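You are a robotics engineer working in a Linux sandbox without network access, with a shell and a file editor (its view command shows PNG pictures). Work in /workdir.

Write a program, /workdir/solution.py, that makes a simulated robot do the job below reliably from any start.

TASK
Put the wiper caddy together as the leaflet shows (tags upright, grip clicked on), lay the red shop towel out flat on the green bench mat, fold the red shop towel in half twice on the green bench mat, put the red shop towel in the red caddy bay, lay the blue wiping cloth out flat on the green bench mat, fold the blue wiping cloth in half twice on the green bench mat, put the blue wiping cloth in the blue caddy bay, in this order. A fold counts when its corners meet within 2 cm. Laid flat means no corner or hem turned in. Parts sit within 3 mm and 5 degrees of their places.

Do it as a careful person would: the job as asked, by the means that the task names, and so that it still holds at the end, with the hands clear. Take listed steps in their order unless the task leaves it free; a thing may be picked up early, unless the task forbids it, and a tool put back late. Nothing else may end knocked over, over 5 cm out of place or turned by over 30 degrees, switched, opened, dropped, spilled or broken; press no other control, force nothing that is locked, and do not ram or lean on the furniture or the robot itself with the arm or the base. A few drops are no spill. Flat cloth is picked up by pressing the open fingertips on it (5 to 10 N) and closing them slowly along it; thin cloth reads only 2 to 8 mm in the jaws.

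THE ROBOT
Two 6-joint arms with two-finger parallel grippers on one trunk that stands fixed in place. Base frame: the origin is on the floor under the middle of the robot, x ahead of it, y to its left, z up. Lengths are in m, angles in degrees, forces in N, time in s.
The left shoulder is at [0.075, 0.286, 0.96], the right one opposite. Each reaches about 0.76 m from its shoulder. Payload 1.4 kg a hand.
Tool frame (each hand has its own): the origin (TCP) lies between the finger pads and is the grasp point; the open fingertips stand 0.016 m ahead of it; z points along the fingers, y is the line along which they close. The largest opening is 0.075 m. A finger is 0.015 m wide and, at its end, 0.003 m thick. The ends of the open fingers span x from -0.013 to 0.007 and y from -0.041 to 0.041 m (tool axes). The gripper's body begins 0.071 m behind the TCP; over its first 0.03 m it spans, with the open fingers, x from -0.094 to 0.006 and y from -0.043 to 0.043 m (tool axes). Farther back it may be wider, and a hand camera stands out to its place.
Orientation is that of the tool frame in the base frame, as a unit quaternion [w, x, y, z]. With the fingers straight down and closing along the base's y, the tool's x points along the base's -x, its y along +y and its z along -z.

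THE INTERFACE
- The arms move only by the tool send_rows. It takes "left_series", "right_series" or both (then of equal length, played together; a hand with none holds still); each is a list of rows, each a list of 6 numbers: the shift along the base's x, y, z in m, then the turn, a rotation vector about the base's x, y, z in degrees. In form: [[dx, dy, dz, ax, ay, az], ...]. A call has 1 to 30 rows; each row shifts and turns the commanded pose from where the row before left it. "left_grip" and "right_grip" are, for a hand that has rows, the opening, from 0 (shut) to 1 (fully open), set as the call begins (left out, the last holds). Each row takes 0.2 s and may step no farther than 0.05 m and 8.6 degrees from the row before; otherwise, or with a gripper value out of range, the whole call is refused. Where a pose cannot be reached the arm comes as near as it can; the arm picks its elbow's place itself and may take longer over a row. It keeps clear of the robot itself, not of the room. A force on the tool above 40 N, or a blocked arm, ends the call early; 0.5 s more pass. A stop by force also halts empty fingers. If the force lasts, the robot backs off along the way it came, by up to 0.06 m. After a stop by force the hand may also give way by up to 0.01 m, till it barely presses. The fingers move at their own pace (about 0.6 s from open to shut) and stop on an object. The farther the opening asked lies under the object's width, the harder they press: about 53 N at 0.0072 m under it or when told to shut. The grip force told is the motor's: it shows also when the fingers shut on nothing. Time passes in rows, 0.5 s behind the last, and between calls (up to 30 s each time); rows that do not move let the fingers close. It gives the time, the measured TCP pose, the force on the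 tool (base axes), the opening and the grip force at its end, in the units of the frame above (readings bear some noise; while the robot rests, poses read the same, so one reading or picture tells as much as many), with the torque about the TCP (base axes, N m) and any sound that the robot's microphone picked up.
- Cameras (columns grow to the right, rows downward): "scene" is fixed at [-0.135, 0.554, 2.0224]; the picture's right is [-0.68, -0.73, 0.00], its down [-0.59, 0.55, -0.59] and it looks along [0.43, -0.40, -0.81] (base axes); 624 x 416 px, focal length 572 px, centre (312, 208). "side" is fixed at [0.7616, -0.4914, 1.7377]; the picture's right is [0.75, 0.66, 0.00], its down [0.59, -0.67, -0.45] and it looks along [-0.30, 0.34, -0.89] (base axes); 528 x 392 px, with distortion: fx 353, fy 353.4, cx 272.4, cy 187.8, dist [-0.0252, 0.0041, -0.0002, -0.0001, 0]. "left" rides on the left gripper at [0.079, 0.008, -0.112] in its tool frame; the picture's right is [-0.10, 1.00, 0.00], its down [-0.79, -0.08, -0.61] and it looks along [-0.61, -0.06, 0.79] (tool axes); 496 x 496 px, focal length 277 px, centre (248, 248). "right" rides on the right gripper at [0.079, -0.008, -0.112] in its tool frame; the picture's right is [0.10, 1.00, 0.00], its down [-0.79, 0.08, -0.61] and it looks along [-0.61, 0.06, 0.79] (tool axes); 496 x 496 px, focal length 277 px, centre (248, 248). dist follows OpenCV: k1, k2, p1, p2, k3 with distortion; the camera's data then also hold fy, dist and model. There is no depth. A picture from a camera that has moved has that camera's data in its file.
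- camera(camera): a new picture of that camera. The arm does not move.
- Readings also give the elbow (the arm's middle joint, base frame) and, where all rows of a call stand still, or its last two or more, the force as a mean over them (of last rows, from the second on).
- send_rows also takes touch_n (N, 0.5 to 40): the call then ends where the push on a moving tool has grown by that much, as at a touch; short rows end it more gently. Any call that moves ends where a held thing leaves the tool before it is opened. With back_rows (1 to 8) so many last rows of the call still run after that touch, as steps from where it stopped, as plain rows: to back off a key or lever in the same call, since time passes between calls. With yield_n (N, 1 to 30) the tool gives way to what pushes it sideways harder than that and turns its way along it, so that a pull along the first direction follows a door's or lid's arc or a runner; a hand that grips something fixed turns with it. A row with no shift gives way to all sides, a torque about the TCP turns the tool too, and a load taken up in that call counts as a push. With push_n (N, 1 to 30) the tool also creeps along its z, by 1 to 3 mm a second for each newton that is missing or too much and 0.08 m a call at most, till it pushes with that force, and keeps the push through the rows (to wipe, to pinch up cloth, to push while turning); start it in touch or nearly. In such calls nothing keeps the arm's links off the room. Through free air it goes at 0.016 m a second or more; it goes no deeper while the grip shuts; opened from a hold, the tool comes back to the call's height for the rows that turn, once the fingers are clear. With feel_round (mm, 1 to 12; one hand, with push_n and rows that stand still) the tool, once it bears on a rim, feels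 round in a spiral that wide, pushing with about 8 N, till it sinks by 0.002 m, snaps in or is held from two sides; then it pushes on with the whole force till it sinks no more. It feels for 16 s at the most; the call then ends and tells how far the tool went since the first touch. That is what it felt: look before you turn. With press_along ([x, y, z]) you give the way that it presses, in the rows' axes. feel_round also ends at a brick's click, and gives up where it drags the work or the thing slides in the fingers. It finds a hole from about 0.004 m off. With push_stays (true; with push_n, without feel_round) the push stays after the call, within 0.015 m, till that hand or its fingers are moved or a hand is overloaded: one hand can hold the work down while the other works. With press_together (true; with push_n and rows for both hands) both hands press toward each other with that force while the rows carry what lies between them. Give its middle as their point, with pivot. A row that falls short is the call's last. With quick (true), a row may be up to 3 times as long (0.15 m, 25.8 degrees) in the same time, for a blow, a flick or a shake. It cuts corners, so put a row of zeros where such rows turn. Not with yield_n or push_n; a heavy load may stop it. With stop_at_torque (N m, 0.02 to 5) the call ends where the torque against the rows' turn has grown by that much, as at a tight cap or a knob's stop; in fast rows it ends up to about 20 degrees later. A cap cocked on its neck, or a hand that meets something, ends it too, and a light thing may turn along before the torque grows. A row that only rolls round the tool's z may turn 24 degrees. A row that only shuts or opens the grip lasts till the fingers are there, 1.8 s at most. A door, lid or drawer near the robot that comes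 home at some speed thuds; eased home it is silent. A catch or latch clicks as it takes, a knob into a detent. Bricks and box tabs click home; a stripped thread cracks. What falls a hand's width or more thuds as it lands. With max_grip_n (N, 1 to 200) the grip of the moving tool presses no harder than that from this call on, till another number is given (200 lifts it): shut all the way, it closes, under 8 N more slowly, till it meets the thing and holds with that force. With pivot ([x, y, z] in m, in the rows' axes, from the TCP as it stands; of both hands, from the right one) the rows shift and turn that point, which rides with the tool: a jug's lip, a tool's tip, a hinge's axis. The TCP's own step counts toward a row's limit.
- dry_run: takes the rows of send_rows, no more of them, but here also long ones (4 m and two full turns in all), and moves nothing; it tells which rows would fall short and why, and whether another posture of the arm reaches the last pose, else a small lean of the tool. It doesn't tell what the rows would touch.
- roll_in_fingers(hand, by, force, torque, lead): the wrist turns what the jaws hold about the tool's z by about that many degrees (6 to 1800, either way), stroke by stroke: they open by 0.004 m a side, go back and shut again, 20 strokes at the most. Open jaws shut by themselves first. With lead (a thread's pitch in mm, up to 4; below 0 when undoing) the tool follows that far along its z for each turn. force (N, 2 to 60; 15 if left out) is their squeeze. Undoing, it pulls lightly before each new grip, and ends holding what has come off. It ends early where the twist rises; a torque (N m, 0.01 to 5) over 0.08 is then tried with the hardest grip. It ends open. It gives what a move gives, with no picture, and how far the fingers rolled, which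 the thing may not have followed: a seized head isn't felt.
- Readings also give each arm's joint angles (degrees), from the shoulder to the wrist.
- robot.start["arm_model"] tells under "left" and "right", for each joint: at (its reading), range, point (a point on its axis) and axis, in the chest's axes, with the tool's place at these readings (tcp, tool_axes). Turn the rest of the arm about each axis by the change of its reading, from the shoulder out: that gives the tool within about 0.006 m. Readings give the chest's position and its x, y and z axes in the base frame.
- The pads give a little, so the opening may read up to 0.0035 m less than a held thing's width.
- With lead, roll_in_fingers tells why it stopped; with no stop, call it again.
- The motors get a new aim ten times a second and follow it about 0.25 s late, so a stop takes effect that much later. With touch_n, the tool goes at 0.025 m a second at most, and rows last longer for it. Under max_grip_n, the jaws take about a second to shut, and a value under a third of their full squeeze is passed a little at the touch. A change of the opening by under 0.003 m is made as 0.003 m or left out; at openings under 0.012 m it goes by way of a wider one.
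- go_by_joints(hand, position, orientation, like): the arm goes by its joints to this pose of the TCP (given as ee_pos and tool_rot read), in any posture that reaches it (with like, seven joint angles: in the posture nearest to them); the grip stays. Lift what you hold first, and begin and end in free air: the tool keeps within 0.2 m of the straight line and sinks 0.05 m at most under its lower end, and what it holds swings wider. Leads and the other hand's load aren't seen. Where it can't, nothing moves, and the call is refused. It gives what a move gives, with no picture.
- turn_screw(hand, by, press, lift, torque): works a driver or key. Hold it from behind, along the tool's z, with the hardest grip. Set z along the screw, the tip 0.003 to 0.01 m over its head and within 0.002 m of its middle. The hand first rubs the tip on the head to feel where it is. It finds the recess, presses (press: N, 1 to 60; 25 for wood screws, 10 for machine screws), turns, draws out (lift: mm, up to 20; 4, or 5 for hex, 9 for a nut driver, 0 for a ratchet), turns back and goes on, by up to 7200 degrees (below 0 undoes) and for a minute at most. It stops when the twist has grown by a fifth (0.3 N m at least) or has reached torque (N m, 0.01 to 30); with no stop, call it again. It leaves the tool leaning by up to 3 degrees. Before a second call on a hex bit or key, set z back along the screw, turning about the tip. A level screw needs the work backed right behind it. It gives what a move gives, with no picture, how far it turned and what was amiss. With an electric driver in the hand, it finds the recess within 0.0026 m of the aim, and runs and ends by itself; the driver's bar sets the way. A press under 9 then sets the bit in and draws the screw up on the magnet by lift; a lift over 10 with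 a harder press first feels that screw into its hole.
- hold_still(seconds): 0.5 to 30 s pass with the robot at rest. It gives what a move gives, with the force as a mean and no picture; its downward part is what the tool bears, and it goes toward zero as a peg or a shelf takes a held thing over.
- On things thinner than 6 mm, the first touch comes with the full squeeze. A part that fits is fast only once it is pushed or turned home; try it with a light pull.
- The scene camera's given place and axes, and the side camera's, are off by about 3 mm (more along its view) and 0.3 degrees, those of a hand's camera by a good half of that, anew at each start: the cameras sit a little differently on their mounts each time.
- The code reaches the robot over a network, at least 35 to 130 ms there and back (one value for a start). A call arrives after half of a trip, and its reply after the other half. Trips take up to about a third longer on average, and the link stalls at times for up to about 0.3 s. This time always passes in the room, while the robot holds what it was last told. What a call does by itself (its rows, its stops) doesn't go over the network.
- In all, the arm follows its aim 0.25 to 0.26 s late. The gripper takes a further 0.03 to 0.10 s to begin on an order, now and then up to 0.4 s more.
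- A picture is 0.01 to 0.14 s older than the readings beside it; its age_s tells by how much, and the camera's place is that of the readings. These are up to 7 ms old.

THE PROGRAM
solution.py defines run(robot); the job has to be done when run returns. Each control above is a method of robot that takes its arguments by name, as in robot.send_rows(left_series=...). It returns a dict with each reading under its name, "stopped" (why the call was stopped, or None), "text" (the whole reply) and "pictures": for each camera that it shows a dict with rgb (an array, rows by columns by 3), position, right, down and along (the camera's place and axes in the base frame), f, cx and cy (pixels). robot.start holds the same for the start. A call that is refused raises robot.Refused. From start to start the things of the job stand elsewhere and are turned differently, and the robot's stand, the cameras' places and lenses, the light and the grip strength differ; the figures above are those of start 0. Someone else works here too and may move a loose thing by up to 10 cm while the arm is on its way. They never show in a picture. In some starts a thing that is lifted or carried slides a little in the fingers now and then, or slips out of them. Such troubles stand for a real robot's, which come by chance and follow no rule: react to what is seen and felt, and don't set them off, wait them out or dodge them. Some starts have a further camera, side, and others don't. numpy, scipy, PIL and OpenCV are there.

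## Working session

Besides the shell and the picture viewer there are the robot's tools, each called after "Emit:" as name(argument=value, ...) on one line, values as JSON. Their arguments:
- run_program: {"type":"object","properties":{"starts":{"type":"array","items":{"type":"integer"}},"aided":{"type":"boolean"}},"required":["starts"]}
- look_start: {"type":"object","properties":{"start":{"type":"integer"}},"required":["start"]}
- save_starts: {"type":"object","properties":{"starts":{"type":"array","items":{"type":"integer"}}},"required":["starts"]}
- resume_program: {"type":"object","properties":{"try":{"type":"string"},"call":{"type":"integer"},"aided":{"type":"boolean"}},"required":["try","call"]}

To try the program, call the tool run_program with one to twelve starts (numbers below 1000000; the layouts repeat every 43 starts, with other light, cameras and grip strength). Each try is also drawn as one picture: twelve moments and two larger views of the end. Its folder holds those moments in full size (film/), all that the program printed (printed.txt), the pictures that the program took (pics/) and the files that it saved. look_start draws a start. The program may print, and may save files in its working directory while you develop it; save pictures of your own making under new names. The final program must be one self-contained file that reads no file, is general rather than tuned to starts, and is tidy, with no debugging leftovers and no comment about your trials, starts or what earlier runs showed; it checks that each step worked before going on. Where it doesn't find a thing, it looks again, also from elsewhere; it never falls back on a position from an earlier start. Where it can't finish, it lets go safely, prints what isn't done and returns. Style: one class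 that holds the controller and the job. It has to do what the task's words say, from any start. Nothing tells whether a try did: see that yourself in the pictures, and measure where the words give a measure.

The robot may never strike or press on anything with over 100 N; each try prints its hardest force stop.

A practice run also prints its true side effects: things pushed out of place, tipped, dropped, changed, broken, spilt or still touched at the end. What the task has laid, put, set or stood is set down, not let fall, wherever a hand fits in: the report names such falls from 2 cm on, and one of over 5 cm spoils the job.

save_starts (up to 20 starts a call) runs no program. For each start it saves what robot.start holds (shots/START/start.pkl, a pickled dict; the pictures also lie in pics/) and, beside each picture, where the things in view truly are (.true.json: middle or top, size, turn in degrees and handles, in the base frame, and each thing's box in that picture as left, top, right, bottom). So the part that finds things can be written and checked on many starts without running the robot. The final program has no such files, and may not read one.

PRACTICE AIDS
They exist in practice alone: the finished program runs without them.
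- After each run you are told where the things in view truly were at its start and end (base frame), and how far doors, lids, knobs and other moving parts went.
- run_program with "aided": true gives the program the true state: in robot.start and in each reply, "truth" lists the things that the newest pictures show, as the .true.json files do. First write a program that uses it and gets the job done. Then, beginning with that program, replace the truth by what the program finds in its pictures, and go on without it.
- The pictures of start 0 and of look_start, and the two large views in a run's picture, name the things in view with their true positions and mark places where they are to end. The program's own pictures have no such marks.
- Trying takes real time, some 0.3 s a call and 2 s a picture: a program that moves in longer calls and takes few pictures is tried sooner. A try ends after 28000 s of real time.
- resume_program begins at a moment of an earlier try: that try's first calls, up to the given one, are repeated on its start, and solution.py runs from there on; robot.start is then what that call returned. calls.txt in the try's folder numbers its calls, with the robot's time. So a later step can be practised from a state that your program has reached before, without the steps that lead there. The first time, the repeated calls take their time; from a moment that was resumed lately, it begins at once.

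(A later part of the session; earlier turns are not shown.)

View /workdir/v/c.png

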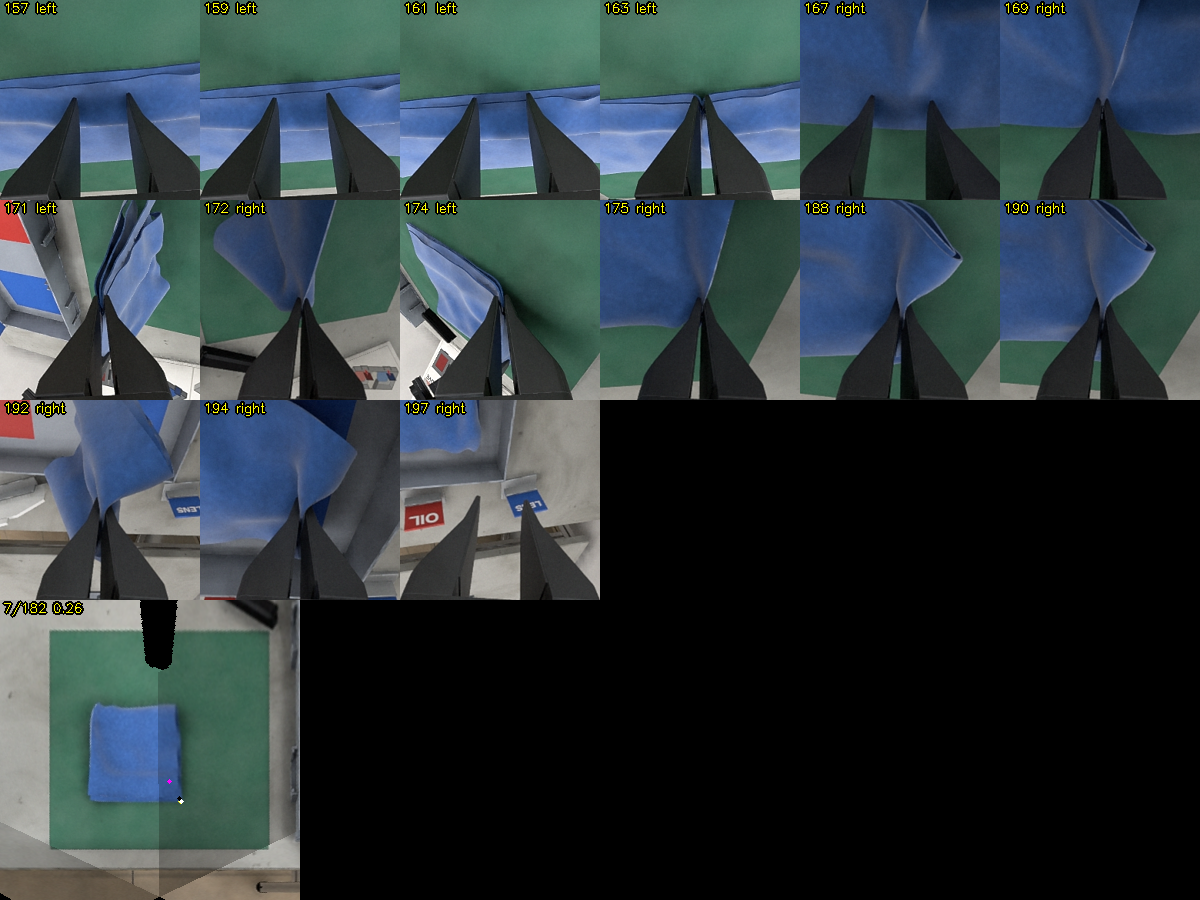

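```bash
cd /workdir && ls && wc -l src/*.py exp/*.py && cat src/10_head.py
```

```text
__pycache__
build.sh
dev
exp
pics
runs
shots
solution.py
src
start0
tools
v
   471 src/10_head.py
   104 src/15_parts.py
   390 src/20_core.py
   241 src/30_assembly.py
   122 src/40_cloth.py
     8 exp/common.py
    19 exp/e1.py
    17 exp/e10.py
     7 exp/e11.py
    32 exp/e12.py
    66 exp/e13.py
    72 exp/e14.py
    44 exp/e15.py
    43 exp/e16.py
    73 exp/e17.py
    24 exp/e18.py
    33 exp/e19.py
    39 exp/e2.py
    10 exp/e3.py
    63 exp/e4.py
    16 exp/e5.py
    16 exp/e6.py
    62 exp/e7.py
    10 exp/e8.py
   103 exp/e9.py
     5 exp/r.py
  2090 total
"""Assemble the wiper caddy, then spread, fold and stow the two cloths.

Places are in metres in the bench frame: its origin is on the bench top under
the middle of the green mat, x runs away from the robot, y to its left, z up.
A pose is a pair (position, rotation matrix).
"""
import itertools
import re

import cv2
import numpy as np
from scipy.ndimage import gaussian_filter1d, maximum_filter1d
from scipy.optimize import least_squares, minimize
from scipy.spatial.transform import Rotation

HANDS = ('left', 'right')
SIDE = {'left': 1, 'right': -1}
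OTHER = {'left': 'right', 'right': 'left'}
X, Y, Z = np.eye(3)

# The robot.
FINGERS_DOWN = np.diag([-1.0, 1.0, -1.0])
ARM_FOOT = np.array([0.06, 0.3, 0.96])
SHOULDER_OFFSET, UPPER_ARM, WRIST_LINK = 0.02, 0.264, 0.074
FOREARM = np.array([0.245, 0.0, 0.06])
WRIST_TO_TCP = np.array([0.044, 0.0, 0.1663])
TOOL_IN_WRIST = np.array([[0.0, 0.0, 1.0], [0.0, 1.0, 0.0], [-1.0, 0.0, 0.0]])
JOINT_RANGE = np.radians([[-148, 173], [-88, 118], [30, 175], [-88, 88], [2, 178], [-118, 118]])
JOINT_STIFFNESS = np.array([80.0, 80.0, 80.0, 10.0, 10.0, 10.0])
TRUNK_FRONT, TRUNK_TOP, NEAREST_REACH = 0.16, 0.9, 0.17
FULL_OPENING = 0.075
FINGERTIP = 0.016
# Balls (x, y, z in the tool frame, radius) that cover the fingers, the gripper and its camera.
HAND_BALLS = np.array([[-0.003, 0, 0.0, 0.018], [-0.02, 0, -0.03, 0.03], [-0.02, 0.025, -0.065, 0.03],
                       [-0.02, -0.025, -0.065, 0.03], [-0.072, 0.025, -0.065, 0.03], [-0.072, -0.025, -0.065, 0.03],
                       [-0.048, 0, -0.11, 0.036], [-0.048, 0, -0.16, 0.036], [0.03, 0, -0.118, 0.014],
                       [0.077, 0, -0.118, 0.018]])
FINGER_OUTLINE = np.array([[0.004, 0, 0.018], [0.004, 0.003, 0.018], [0.003, 0.029, -0.056], [0.003, 0.029, -0.07],
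                           [0.003, 0, -0.07], [-0.05, 0, -0.028], [-0.095, 0, -0.045]])
BODY_OUTLINE = np.array([[0.003, 0, -0.052], [0.003, 0.05, -0.052], [0.0, 0.05, -0.11], [0.0, 0, -0.11]])
# Spread of the terms that make up an arm's pose error, as error_terms() orders them.
ERROR_SPREAD = np.r_[[0.03] * 6, [0.01] * 3, [0.012] * 2, [0.0025] * 3, 0.0023, [0.0005] * 5,
                     [0.012] * 3, [0.003] * 12, [0.0005] * 3]
POSE_NOISE = np.r_[[0.0007] * 3, [0.0015] * 3]

# The bench, the mat, the caddy and the leaflet.
BENCH_HEIGHT = 0.74
MAT_HALF, MAT_TOP, MAT_COLOUR = 0.165, 0.002, np.array([0.65, 1.0, 0.8])
PATCH_HALF, PATCH_TOP = np.array([0.06, 0.065]), 0.005
BAY_X = {'red': -0.0972, 'blue': 0.0972}
CADDY_HALF, CADDY_TOP = np.array([0.193, 0.1]), 0.05
CADDY_WALLS = [((0, 0.0985, 0), (0.386, 0.003, 0.05)), ((0, -0.0985, 0), (0.386, 0.003, 0.05)),
               ((0.1915, 0, 0), (0.003, 0.2, 0.05)), ((-0.1915, 0, 0), (0.003, 0.2, 0.05))]
LEAFLET_SIZE, LEAFLET_LEAN = (0.02, 0.42, 0.306), 30

# The caddy's parts: their sizes, how high their feet are in their stands, and how much of them a stand hides.
PART_SIZE = {'divider': (0.192, 0.005, 0.084), 'grip': (0.09, 0.024, 0.026),
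             'red tag': (0.06, 0.004, 0.07), 'blue tag': (0.06, 0.004, 0.07)}
PART_FOOT = {'divider': 0.006, 'grip': 0.001, 'red tag': 0.006, 'blue tag': 0.006}
STAND_DEPTH = 0.02
# Where their feet belong in the caddy's frame (place and yaw), and how high above that they begin to go in.
PART_SEAT = {'divider': ((0, 0, 0.004), 90), 'grip': ((0, 0, 0.074), 90),
             'red tag': ((-0.0997, 0.1028, 0.004), 0), 'blue tag': ((0.0997, 0.1028, 0.004), 0)}
PART_MOUTH = {'divider': 0.046, 'grip': 0.014, 'red tag': 0.032, 'blue tag': 0.032}
PART_MATCH = 0.36
CARRY_HEIGHT = 0.19

# The cloths, and the part of the bench that is mapped to find them.
CLOTH_SIDE, CLOTH_TOP = 0.27, 0.004
MAP_LOW, MAP_HIGH, MAP_STEP = np.array([-0.3, -0.22]), np.array([0.38, 0.6]), 0.0015


# ---------------------------------------------------------------- geometry

def unit(vector):
    vector = np.asarray(vector, float)
    return vector / (np.linalg.norm(vector, axis=-1, keepdims=True) + 1e-12)


def length(vector):
    return np.linalg.norm(vector, axis=-1)


def cross(a, b):
    return a[..., 0] * b[..., 1] - a[..., 1] * b[..., 0]


def turn(axis, degrees):
    return from_rotvec(np.radians(degrees) * unit(axis))


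def from_rotvec(vector):
    return cv2.Rodrigues(np.asarray(vector, float))[0]


def to_rotvec(rotation):
    return Rotation.from_matrix(rotation).as_rotvec()


def heading(vector):
    return np.degrees(np.arctan2(vector[1], vector[0]))


def toward(degrees):
    return np.array([np.cos(np.radians(degrees)), np.sin(np.radians(degrees)), 0.0])


def wrap(degrees, period=360):
    return (degrees + period / 2) % period - period / 2


def at_height(point, z):
    return np.array([point[0], point[1], z])


def shifted(pose, shift):
    return pose[0] + shift, pose[1]


def compose(outer, inner):
    return outer[0] + outer[1] @ inner[0], outer[1] @ inner[1]


def inverse(pose):
    return -pose[1].T @ pose[0], pose[1].T


def carried(pose, points):
    """Points given in the frame of the pose, in the outer frame."""
    return np.asarray(points, float) @ pose[1].T + pose[0]


def nudged(pose, twist, about=None):
    """The pose shifted by twist[:3] and turned by twist[3:] about a point (its origin if left out)."""
    about = pose[0] if about is None else about
    rotation = from_rotvec(twist[3:6])
    return about + twist[:3] + rotation @ (pose[0] - about), rotation @ pose[1]


def twist_between(start, end):
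    return np.r_[end[0] - start[0], to_rotvec(end[1] @ start[1].T)]


def hand_rotation(yaw, lean=0.0, lean_heading=None):
    """Fingers down and turned by yaw, then with their tips swung out toward lean_heading."""
    lean_heading = yaw if lean_heading is None else lean_heading
    return turn(toward(lean_heading - 90), lean) @ turn(Z, yaw) @ FINGERS_DOWN


def swing_and_yaw(rotation):
    """Split a hand's rotation into the swing from straight down (a rotation vector) and the yaw."""
    swing = unit(np.cross(-Z, rotation[:, 2])) * np.arccos(np.clip(-rotation[2, 2], -1, 1))
    return swing, heading(-(from_rotvec(-swing) @ rotation)[:, 0])


def jacobian(function, x):
    value = function(x)
    return value, np.stack([(function(x + 1e-6 * e) - value) / 1e-6 for e in np.eye(len(x))], 1)


# ---------------------------------------------------------------- the arms, in the robot's base frame

def arm_joints(hand, pose):
    """The joint angles for a tool pose, and the least room to a limit (below 0: out of reach)."""
    side = SIDE[hand]
    wrist = pose[0] - pose[1] @ WRIST_TO_TCP - ARM_FOOT * [1, side, 1]
    azimuth = np.arctan2(wrist[1], wrist[0])
    c, s = np.cos(azimuth), np.sin(azimuth)
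    m = np.array([[c, s, 0], [-s, c, 0], [0, 0, 1]]) @ pose[1] @ TOOL_IN_WRIST.T
    pitch, sway, roll = np.arctan2(-m[2, 0], m[0, 0]), np.arcsin(np.clip(m[1, 0], -1, 1)), np.arctan2(-m[1, 2], m[1, 1])
    out = np.hypot(wrist[0], wrist[1]) - SHOULDER_OFFSET - WRIST_LINK * np.cos(pitch)
    up = wrist[2] + WRIST_LINK * np.sin(pitch)
    forearm = length(FOREARM)
    stretch = (out ** 2 + up ** 2 - UPPER_ARM ** 2 - forearm ** 2) / (2 * UPPER_ARM * forearm)
    bend = np.arccos(np.clip(stretch, -1, 1))
    shoulder = np.arctan2(out, up) - np.arctan2(forearm * np.sin(bend), UPPER_ARM + forearm * np.cos(bend))
    elbow = bend + np.arctan2(FOREARM[2], FOREARM[0])
    q = np.array([-side * azimuth, shoulder, elbow, pitch - shoulder - elbow + np.pi / 2,
                  np.pi / 2 + side * sway, -side * roll])
    return q, min((q - JOINT_RANGE[:, 0]).min(), (JOINT_RANGE[:, 1] - q).min(), 1.5 * (1 - stretch))


def arm_axes(hand, q):
    """The direction of each joint's axis, a point on it, and the tool's pose."""
    side = SIDE[hand]
    base = from_rotvec(-side * q[0] * Z)
    upper = base @ from_rotvec(q[1] * Y)
    fore = upper @ from_rotvec((q[2] - np.pi / 2) * Y)
    link = fore @ from_rotvec(q[3] * Y)
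    wrist = link @ from_rotvec(side * (q[4] - np.pi / 2) * Z)
    points = np.cumsum([ARM_FOOT * [1, side, 1], SHOULDER_OFFSET * base[:, 0], UPPER_ARM * upper[:, 2],
                        fore @ FOREARM, WRIST_LINK * link[:, 0], 0.035 * wrist[:, 0]], axis=0)
    axes = np.array([-side * Z, base[:, 1], base[:, 1], base[:, 1], side * link[:, 2], -side * wrist[:, 0]])
    tool = wrist @ from_rotvec(-side * q[5] * X) @ TOOL_IN_WRIST
    return axes, points, (points[4] + tool @ WRIST_TO_TCP, tool)


def arm_balls(hand, pose):
    """The centres and radii of balls that cover the hand and then the arm."""
    axes, points, _ = arm_axes(hand, arm_joints(hand, pose)[0])
    raised = points[2] + 0.05 * unit(np.cross(points[3] - points[2], axes[2]))
    centres = np.vstack([carried(pose, HAND_BALLS[:, :3]), points[4] + 0.066 * SIDE[hand] * axes[4],
                         np.linspace(points[3], raised, 6), np.linspace(points[2], points[1], 5)])
    return centres, np.r_[HAND_BALLS[:, 3], 0.046, 0.052, [0.056] * 5, 0.066, [0.056] * 4]


def ball_gap(a, b):
    return (length(a[0][:, None] - b[0][None]) - a[1][:, None] - b[1][None]).min()


def jaw_points(pose, opening):
    """Points all over both fingers and the gripper's body."""
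    body = np.array(list(itertools.product((-0.094, 0.006), (0, 0.043), (-0.071, -0.101))))
    ends = np.vstack([list(itertools.combinations(corners, 2)) for corners in (FINGER_OUTLINE + opening / 2 * Y, body)])
    half = np.linspace(ends[:, 0], ends[:, 1], 9).reshape(-1, 3)
    return carried(pose, np.r_[half, half * [1, -1, 1]])


def box_corners(foot, size):
    return carried(foot, np.array(list(itertools.product((-0.5, 0.5), (-0.5, 0.5), (0, 1)))) * size)


def box_gap(points, foot, size):
    """How far points lie outside a box, given by the pose under its middle and its size."""
    off = abs(carried(inverse(foot), points) - size[2] / 2 * Z) - np.array(size) / 2
    return length(np.maximum(off, 0)) + np.minimum(off.max(-1), 0)


def error_terms(hand, pose, play):
    """How the true tool moves off its reading (6 x n) with each source of error: joint zeros,
    the arm's mounting, the hand's mounting, backlash, sag under weight and eccentric encoders."""
    q = arm_joints(hand, pose)[0]
    axes, points, _ = arm_axes(hand, q)
    joints = np.c_[np.cross(axes, pose[0] - points), axes]
    masses = np.array([1.3, 1.0, 0.45, 0.4, 0.7])
    centres = np.r_[(points[1:4] + points[2:5]) / 2, [points[5], points[5] + 0.05 * pose[1][:, 2]]]
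    loads = [2 * masses[i - 1:] @ np.cross(centres[i - 1:] - points[i], -Z) @ axes[i] for i in (1, 2, 3)]
    nothing = np.zeros((3, 3))
    return np.vstack([joints, np.eye(3, 6), np.c_[np.cross([X, Y], pose[0] - points[0]), [X, Y]],
                      np.c_[nothing, pose[1].T], joints * play[:, None], joints[1:4] * np.c_[loads],
                      joints * np.sin(q)[:, None], joints * np.cos(q)[:, None], np.c_[pose[1].T, nothing]]).T


# ---------------------------------------------------------------- pictures

def project(view, points, camera=None):
    """The pixels at which a picture shows the points."""
    position, rotation = camera or view['camera']
    local = (np.asarray(points, float) - position) @ rotation
    flat = local[..., :2] / np.maximum(local[..., 2:], 1e-3)
    square = np.minimum((flat ** 2).sum(-1, keepdims=True), 2)
    return flat * (1 + square * (view['lens'][0] + square * view['lens'][1])) * view['focus'] + view['centre']


def rays(view, pixels, camera=None):
    bent = (np.asarray(pixels, float) - view['centre']) / view['focus']
    flat = bent
    for _ in range(3 if view['lens'].any() else 0):
        square = (flat ** 2).sum(-1, keepdims=True)
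        flat = bent / (1 + square * (view['lens'][0] + square * view['lens'][1]))
    return unit(np.concatenate([flat, np.ones(flat.shape[:-1] + (1,))], -1) @ (camera or view['camera'])[1].T)


def on_plane(view, pixels, z, camera=None):
    """The points at height z that a picture shows at the pixels."""
    position = (camera or view['camera'])[0]
    direction = rays(view, pixels, camera)
    return position + direction * ((z - position[2]) / np.minimum(direction[..., 2], -1e-3))[..., None]


def sample(image, pixels, outside=0):
    """The image's values between pixels."""
    pixels = np.asarray(pixels, np.float32)
    count = pixels.size // 2
    grid = np.resize(pixels, (count // 1024 + 1, 1024, 2))
    values = cv2.remap(image, grid, None, cv2.INTER_LINEAR, borderMode=cv2.BORDER_CONSTANT, borderValue=[outside] * 3)
    return values.reshape((-1,) + image.shape[2:])[:count].reshape(pixels.shape[:-1] + image.shape[2:])


def disc(radius):
    return cv2.getStructuringElement(cv2.MORPH_ELLIPSE, (2 * radius + 1, 2 * radius + 1))


def colour_masks(rgb):
    r, g, b = np.moveaxis(cv2.GaussianBlur(rgb.astype(np.float32), (0, 0), 0.8) + 4, 2, 0)
    masks = {'green': (g > 1.18 * r) & (g > 1.07 * b),
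             'red': (r > 1.3 * g) & (r > 1.3 * b) & (r - g > 2.2 * (g - b)),
             'blue': (b > 1.42 * r) & (b > 1.17 * g)}
    return {name: mask.astype(np.uint8) for name, mask in masks.items()}


def white_balance(rgb):
    """The gains that give the mat its own colour; None if the picture shows too little of it."""
    mat = rgb[cv2.erode(colour_masks(rgb)['green'] * (rgb[..., 1] > 45), disc(4)) > 0]
    return (MAT_COLOUR / np.median(mat / mat[:, 1:2], 0)).astype(np.float32) if len(mat) > 2000 else None


def outline_points(view, mask, spacing=3):
    """Points on a mask's outline, exact to a part of a pixel, where a light grey lies beyond it."""
    mask = cv2.morphologyEx(mask, cv2.MORPH_OPEN, disc(1))
    lines = [c[::spacing, 0] for c in cv2.findContours(mask, cv2.RETR_LIST, cv2.CHAIN_APPROX_NONE)[0] if len(c) > 30]
    points = np.vstack(lines + [np.zeros((0, 2))])
    points = points[((points > 5) & (points < np.array(mask.shape[::-1]) - 6)).all(1)]
    if not len(points):
        return points
    soft = cv2.GaussianBlur(mask.astype(np.float32), (0, 0), 2)
    normals = -unit(sample(np.dstack([cv2.Sobel(soft, -1, 1, 0), cv2.Sobel(soft, -1, 0, 1)]), points))
    sideways = normals[:, None, ::-1] * [1, -1]
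    for _ in range(3):
        across = points[:, None] + np.linspace(-3.5, 3.5, 15)[:, None] * normals[:, None]
        profile = sum(sample(view['image'], across + k * sideways) for k in (-1, 0, 1)) / 3
        beyond = profile[:, -2:].mean(1)
        contrast = profile[:, :2].mean(1) - beyond
        inside = ((profile - beyond[:, None]) * contrast[:, None]).sum(2) / (length(contrast)[:, None] ** 2 + 1e-6)
        offset = inside[:, 2:-2].sum(1) / 2 - 2.75
        points = points + np.clip(offset, -2, 2)[:, None] * normals
    grey = (beyond.min(1) > 70) & (beyond.max(1) < 1.3 * beyond.min(1))
    return points[grey & (abs(offset) < 0.6) & (length(contrast) > 30)]


def rectangle_misfit(view, pixels, camera, place, half):
    """How far (in pixels) outline points lie off the edge of a level rectangle."""
    points = on_plane(view, pixels, place[0][2], camera)
    off = (abs(carried(inverse(place), points)[:, :2]) - half).max(1)
    return off / length(points - camera[0]) * view['focus'][0]


def robust_fit(misfit, covariance, scales):
    """Gauss-Newton fit from a prior that shuts out ever more of the strays; gives the
    solution, the information that the picture holds about it, and the misfit left."""
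    prior = np.linalg.inv(covariance)
    x = np.zeros(len(prior))
    for scale in scales:
        off, slope = jacobian(misfit, x)
        weighted = slope.T / (1 + (off / scale) ** 2) ** 2 / scale ** 2
        information = weighted @ slope
        x = x - np.linalg.solve(information + prior, weighted @ off + prior @ x)
    return x, information, misfit(x)


def covered(view, bodies):
    """The part of a picture that convex bodies, each given by its corners, cover, with a margin."""
    mask = np.zeros(view['image'].shape[:2], np.uint8)
    for corners in bodies:
        if (unit(corners - view['camera'][0]) @ view['camera'][1][:, 2]).mean() > 0.3:
            cv2.fillConvexPoly(mask, cv2.convexHull(np.clip(project(view, corners), -3000, 3000).astype(np.int32)), 1)
    return cv2.dilate(mask, disc(4))


def hidden_pixels(view, opening, balls):
    """The part of a picture that the camera's own gripper (if it has one) and the arms' balls may hide."""
    bodies = [carried(view['tool'], outline * [1, side, 1]) for side in ((1, -1) if 'tool' in view else ())
              for outline in (FINGER_OUTLINE + [0, opening / 2, 0], BODY_OUTLINE)]
    for centre, radius in balls:
        sight = centre - view['camera'][0]
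        across = unit(np.cross(sight, view['camera'][1][:, 0]))
        bodies.append(np.array([centre + radius * turn(sight, angle) @ across for angle in range(0, 360, 30)]))
    return covered(view, bodies)


def level_grid(low, high, step, z):
    xs, ys = np.arange(low[0], high[0], step), np.arange(low[1], high[1], step)
    return np.stack(np.broadcast_arrays(xs[:, None], ys[None, :], z), -1)


def cloth_shape(colour, views):
    """A cloth as seen from above: its mask on the bench's map, outline, area, middle and corners,
    and the points of the outline beyond which no view has seen; None if there is no cloth."""
    grid = level_grid(MAP_LOW, MAP_HIGH, MAP_STEP, CLOTH_TOP)
    share, known = np.ones(grid.shape[:2], np.float32), np.zeros(grid.shape[:2], bool)
    for view in views:
        pixels = project(view, grid)
        clear = sample(view['clear'].astype(np.float32), pixels) > 0.99
        share = np.where(clear, np.minimum(share, sample(view[colour].astype(np.float32), pixels)), share)
        known |= clear
    mask = cv2.morphologyEx((known & (share > 0.5)).astype(np.uint8), cv2.MORPH_OPEN, disc(1))
    lines = cv2.findContours(cv2.morphologyEx(mask, cv2.MORPH_CLOSE, disc(2)), cv2.RETR_EXTERNAL, cv2.CHAIN_APPROX_NONE)[0]
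    line = max(lines, key=cv2.contourArea, default=None)
    if line is None or cv2.contourArea(line) * MAP_STEP ** 2 < 0.005:
        return None
    mask = cv2.drawContours(np.zeros_like(mask), [line], -1, 1, -1)
    cells = line[:, 0, ::-1]
    outline = even_loop(MAP_LOW + MAP_STEP * cells)
    return {'colour': colour, 'mask': mask, 'outline': outline, 'area': mask.sum() * MAP_STEP ** 2,
            'depth': cv2.distanceTransform(mask, cv2.DIST_L2, 5) * MAP_STEP,
            'middle': grid[mask > 0].mean(0)[:2], 'corners': outline_corners(outline),
            'unseen': (MAP_LOW + MAP_STEP * cells)[cv2.erode(known.astype(np.uint8), disc(2))[tuple(cells.T)] == 0]}


def on_map(image, points):
    return sample(image, ((np.asarray(points)[..., :2] - MAP_LOW) / MAP_STEP)[..., ::-1])


def pinch_spot(cloth, target, yaw, width):
    """The point nearest the target at which both fingertips, that far apart, come down on the cloth."""
    points = level_grid(target - 0.06, target + 0.06, 0.002, 0.0).reshape(-1, 3)
    depth = np.min([on_map(cloth['depth'], points + way * (width / 2 + 0.002) * toward(yaw + 90) + end * toward(yaw))
                    for way in (1, -1) for end in (-0.007, 0.005)], 0)
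    return points[np.argmin(length(points[:, :2] - target) + 10 * np.maximum(0.008 - depth, 0)), :2]


def even_loop(points):
    """A closed line, smoothed, running anticlockwise in steps of one millimetre."""
    points = gaussian_filter1d(points, 1.2, axis=0, mode='wrap')
    if cross(points, np.roll(points, -1, 0)).sum() < 0:
        points = points[::-1]
    points = np.r_[points, points[:1]]
    run = np.r_[0, np.cumsum(length(np.diff(points, axis=0)))]
    return np.stack([np.interp(np.arange(0, run[-1], 0.001), run, axis) for axis in points.T], 1)


def fit_line(points):
    """A point on the best line through the points, and its direction from the first toward the last."""
    middle = points.mean(0)
    direction = np.linalg.svd(points - middle, full_matrices=False)[2][0]
    return middle, direction * np.sign(direction @ (points[-1] - points[0]))


def outline_corners(outline):
    """The jutting corners of an outline, with the direction of both sides and how far each runs straight."""
    back, ahead = outline - np.roll(outline, 14, 0), np.roll(outline, -14, 0) - outline
    bend = np.degrees(np.arctan2(cross(back, ahead), (back * ahead).sum(1)))
    corners = []
    for index in np.flatnonzero((bend > 28) & (bend == maximum_filter1d(bend, 31, mode='wrap'))):
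        sides, runs = [], []
        for way in (-1, 1):
            points = outline[(index + way * np.arange(4, 400)) % len(outline)]
            sides.append(fit_line(points[:28])[1])
            runs.append(next((n for n in range(16, 390, 4)
                              if abs(cross(unit(points[n] - points[0]), points[:n] - points[0])).max() > 0.002 + 2e-5 * n),
                             390) * 0.001)
        corners.append({'index': index, 'point': outline[index], 'sides': sides, 'runs': runs,
                        'inward': unit(sides[0] + sides[1]),
                        'angle': np.degrees(np.arccos(np.clip(sides[0] @ sides[1], -1, 1)))})
    return corners


def corner_merit(corner):
    """How much a corner of the outline looks like a corner of the cloth itself, from 0 to 1."""
    square = np.exp(-((corner['angle'] - 90) / 20) ** 2)
    pointed = np.clip((100 - corner['angle']) / 30, 0, 1)
    return square * np.prod(np.minimum(1, np.array(corner['runs']) / 0.06)) + 0.35 * pointed * (1 - square)


def likely_hems(cloth):
    """Pairs of the outline's corners with their merit, those first that most look like the ends of one hem."""
    hems = []
    for a, b in itertools.permutations(cloth['corners'], 2):
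        span = b['point'] - a['point']
        between = np.roll(cloth['outline'], -a['index'], 0)[:(b['index'] - a['index']) % len(cloth['outline'])]
        bulge = cross(between - a['point'], unit(span)).max()
        share = length(span) / CLOTH_SIDE
        straight = np.exp(-bulge / 0.025) * share ** 2
        if share > 0.4:
            merit = (0.25 + corner_merit(a)) * (0.25 + corner_merit(b)) * (0.15 + straight if share < 1.05 else 0.05)
            hems.append((merit, a, b))
    return sorted(hems, key=lambda hem: -hem[0])



def cloth_corners(cloth):
    """The corners of the four-sided figure that best fits a cloth's outline: far left, near left, near right, far right."""
    outline = cloth['outline']
    yaw = wrap(cv2.minAreaRect(outline.astype(np.float32))[2], 90)
    tips = [(outline @ toward(yaw + 45 + 90 * k)[:2]).argmax() for k in range(4)]
    lines = []
    for first, last in zip(np.roll(tips, 1), tips):
        side = np.roll(outline, -first, 0)[:max((last - first) % len(outline), 12)]
        lines.append(fit_line(side[len(side) // 12:-(len(side) // 12)]))
    return np.array([a + along * cross(b - a, across) / max(cross(along, across), 0.1)
                     for (a, along), (b, across) in zip(lines, lines[1:] + lines[:1])])
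```

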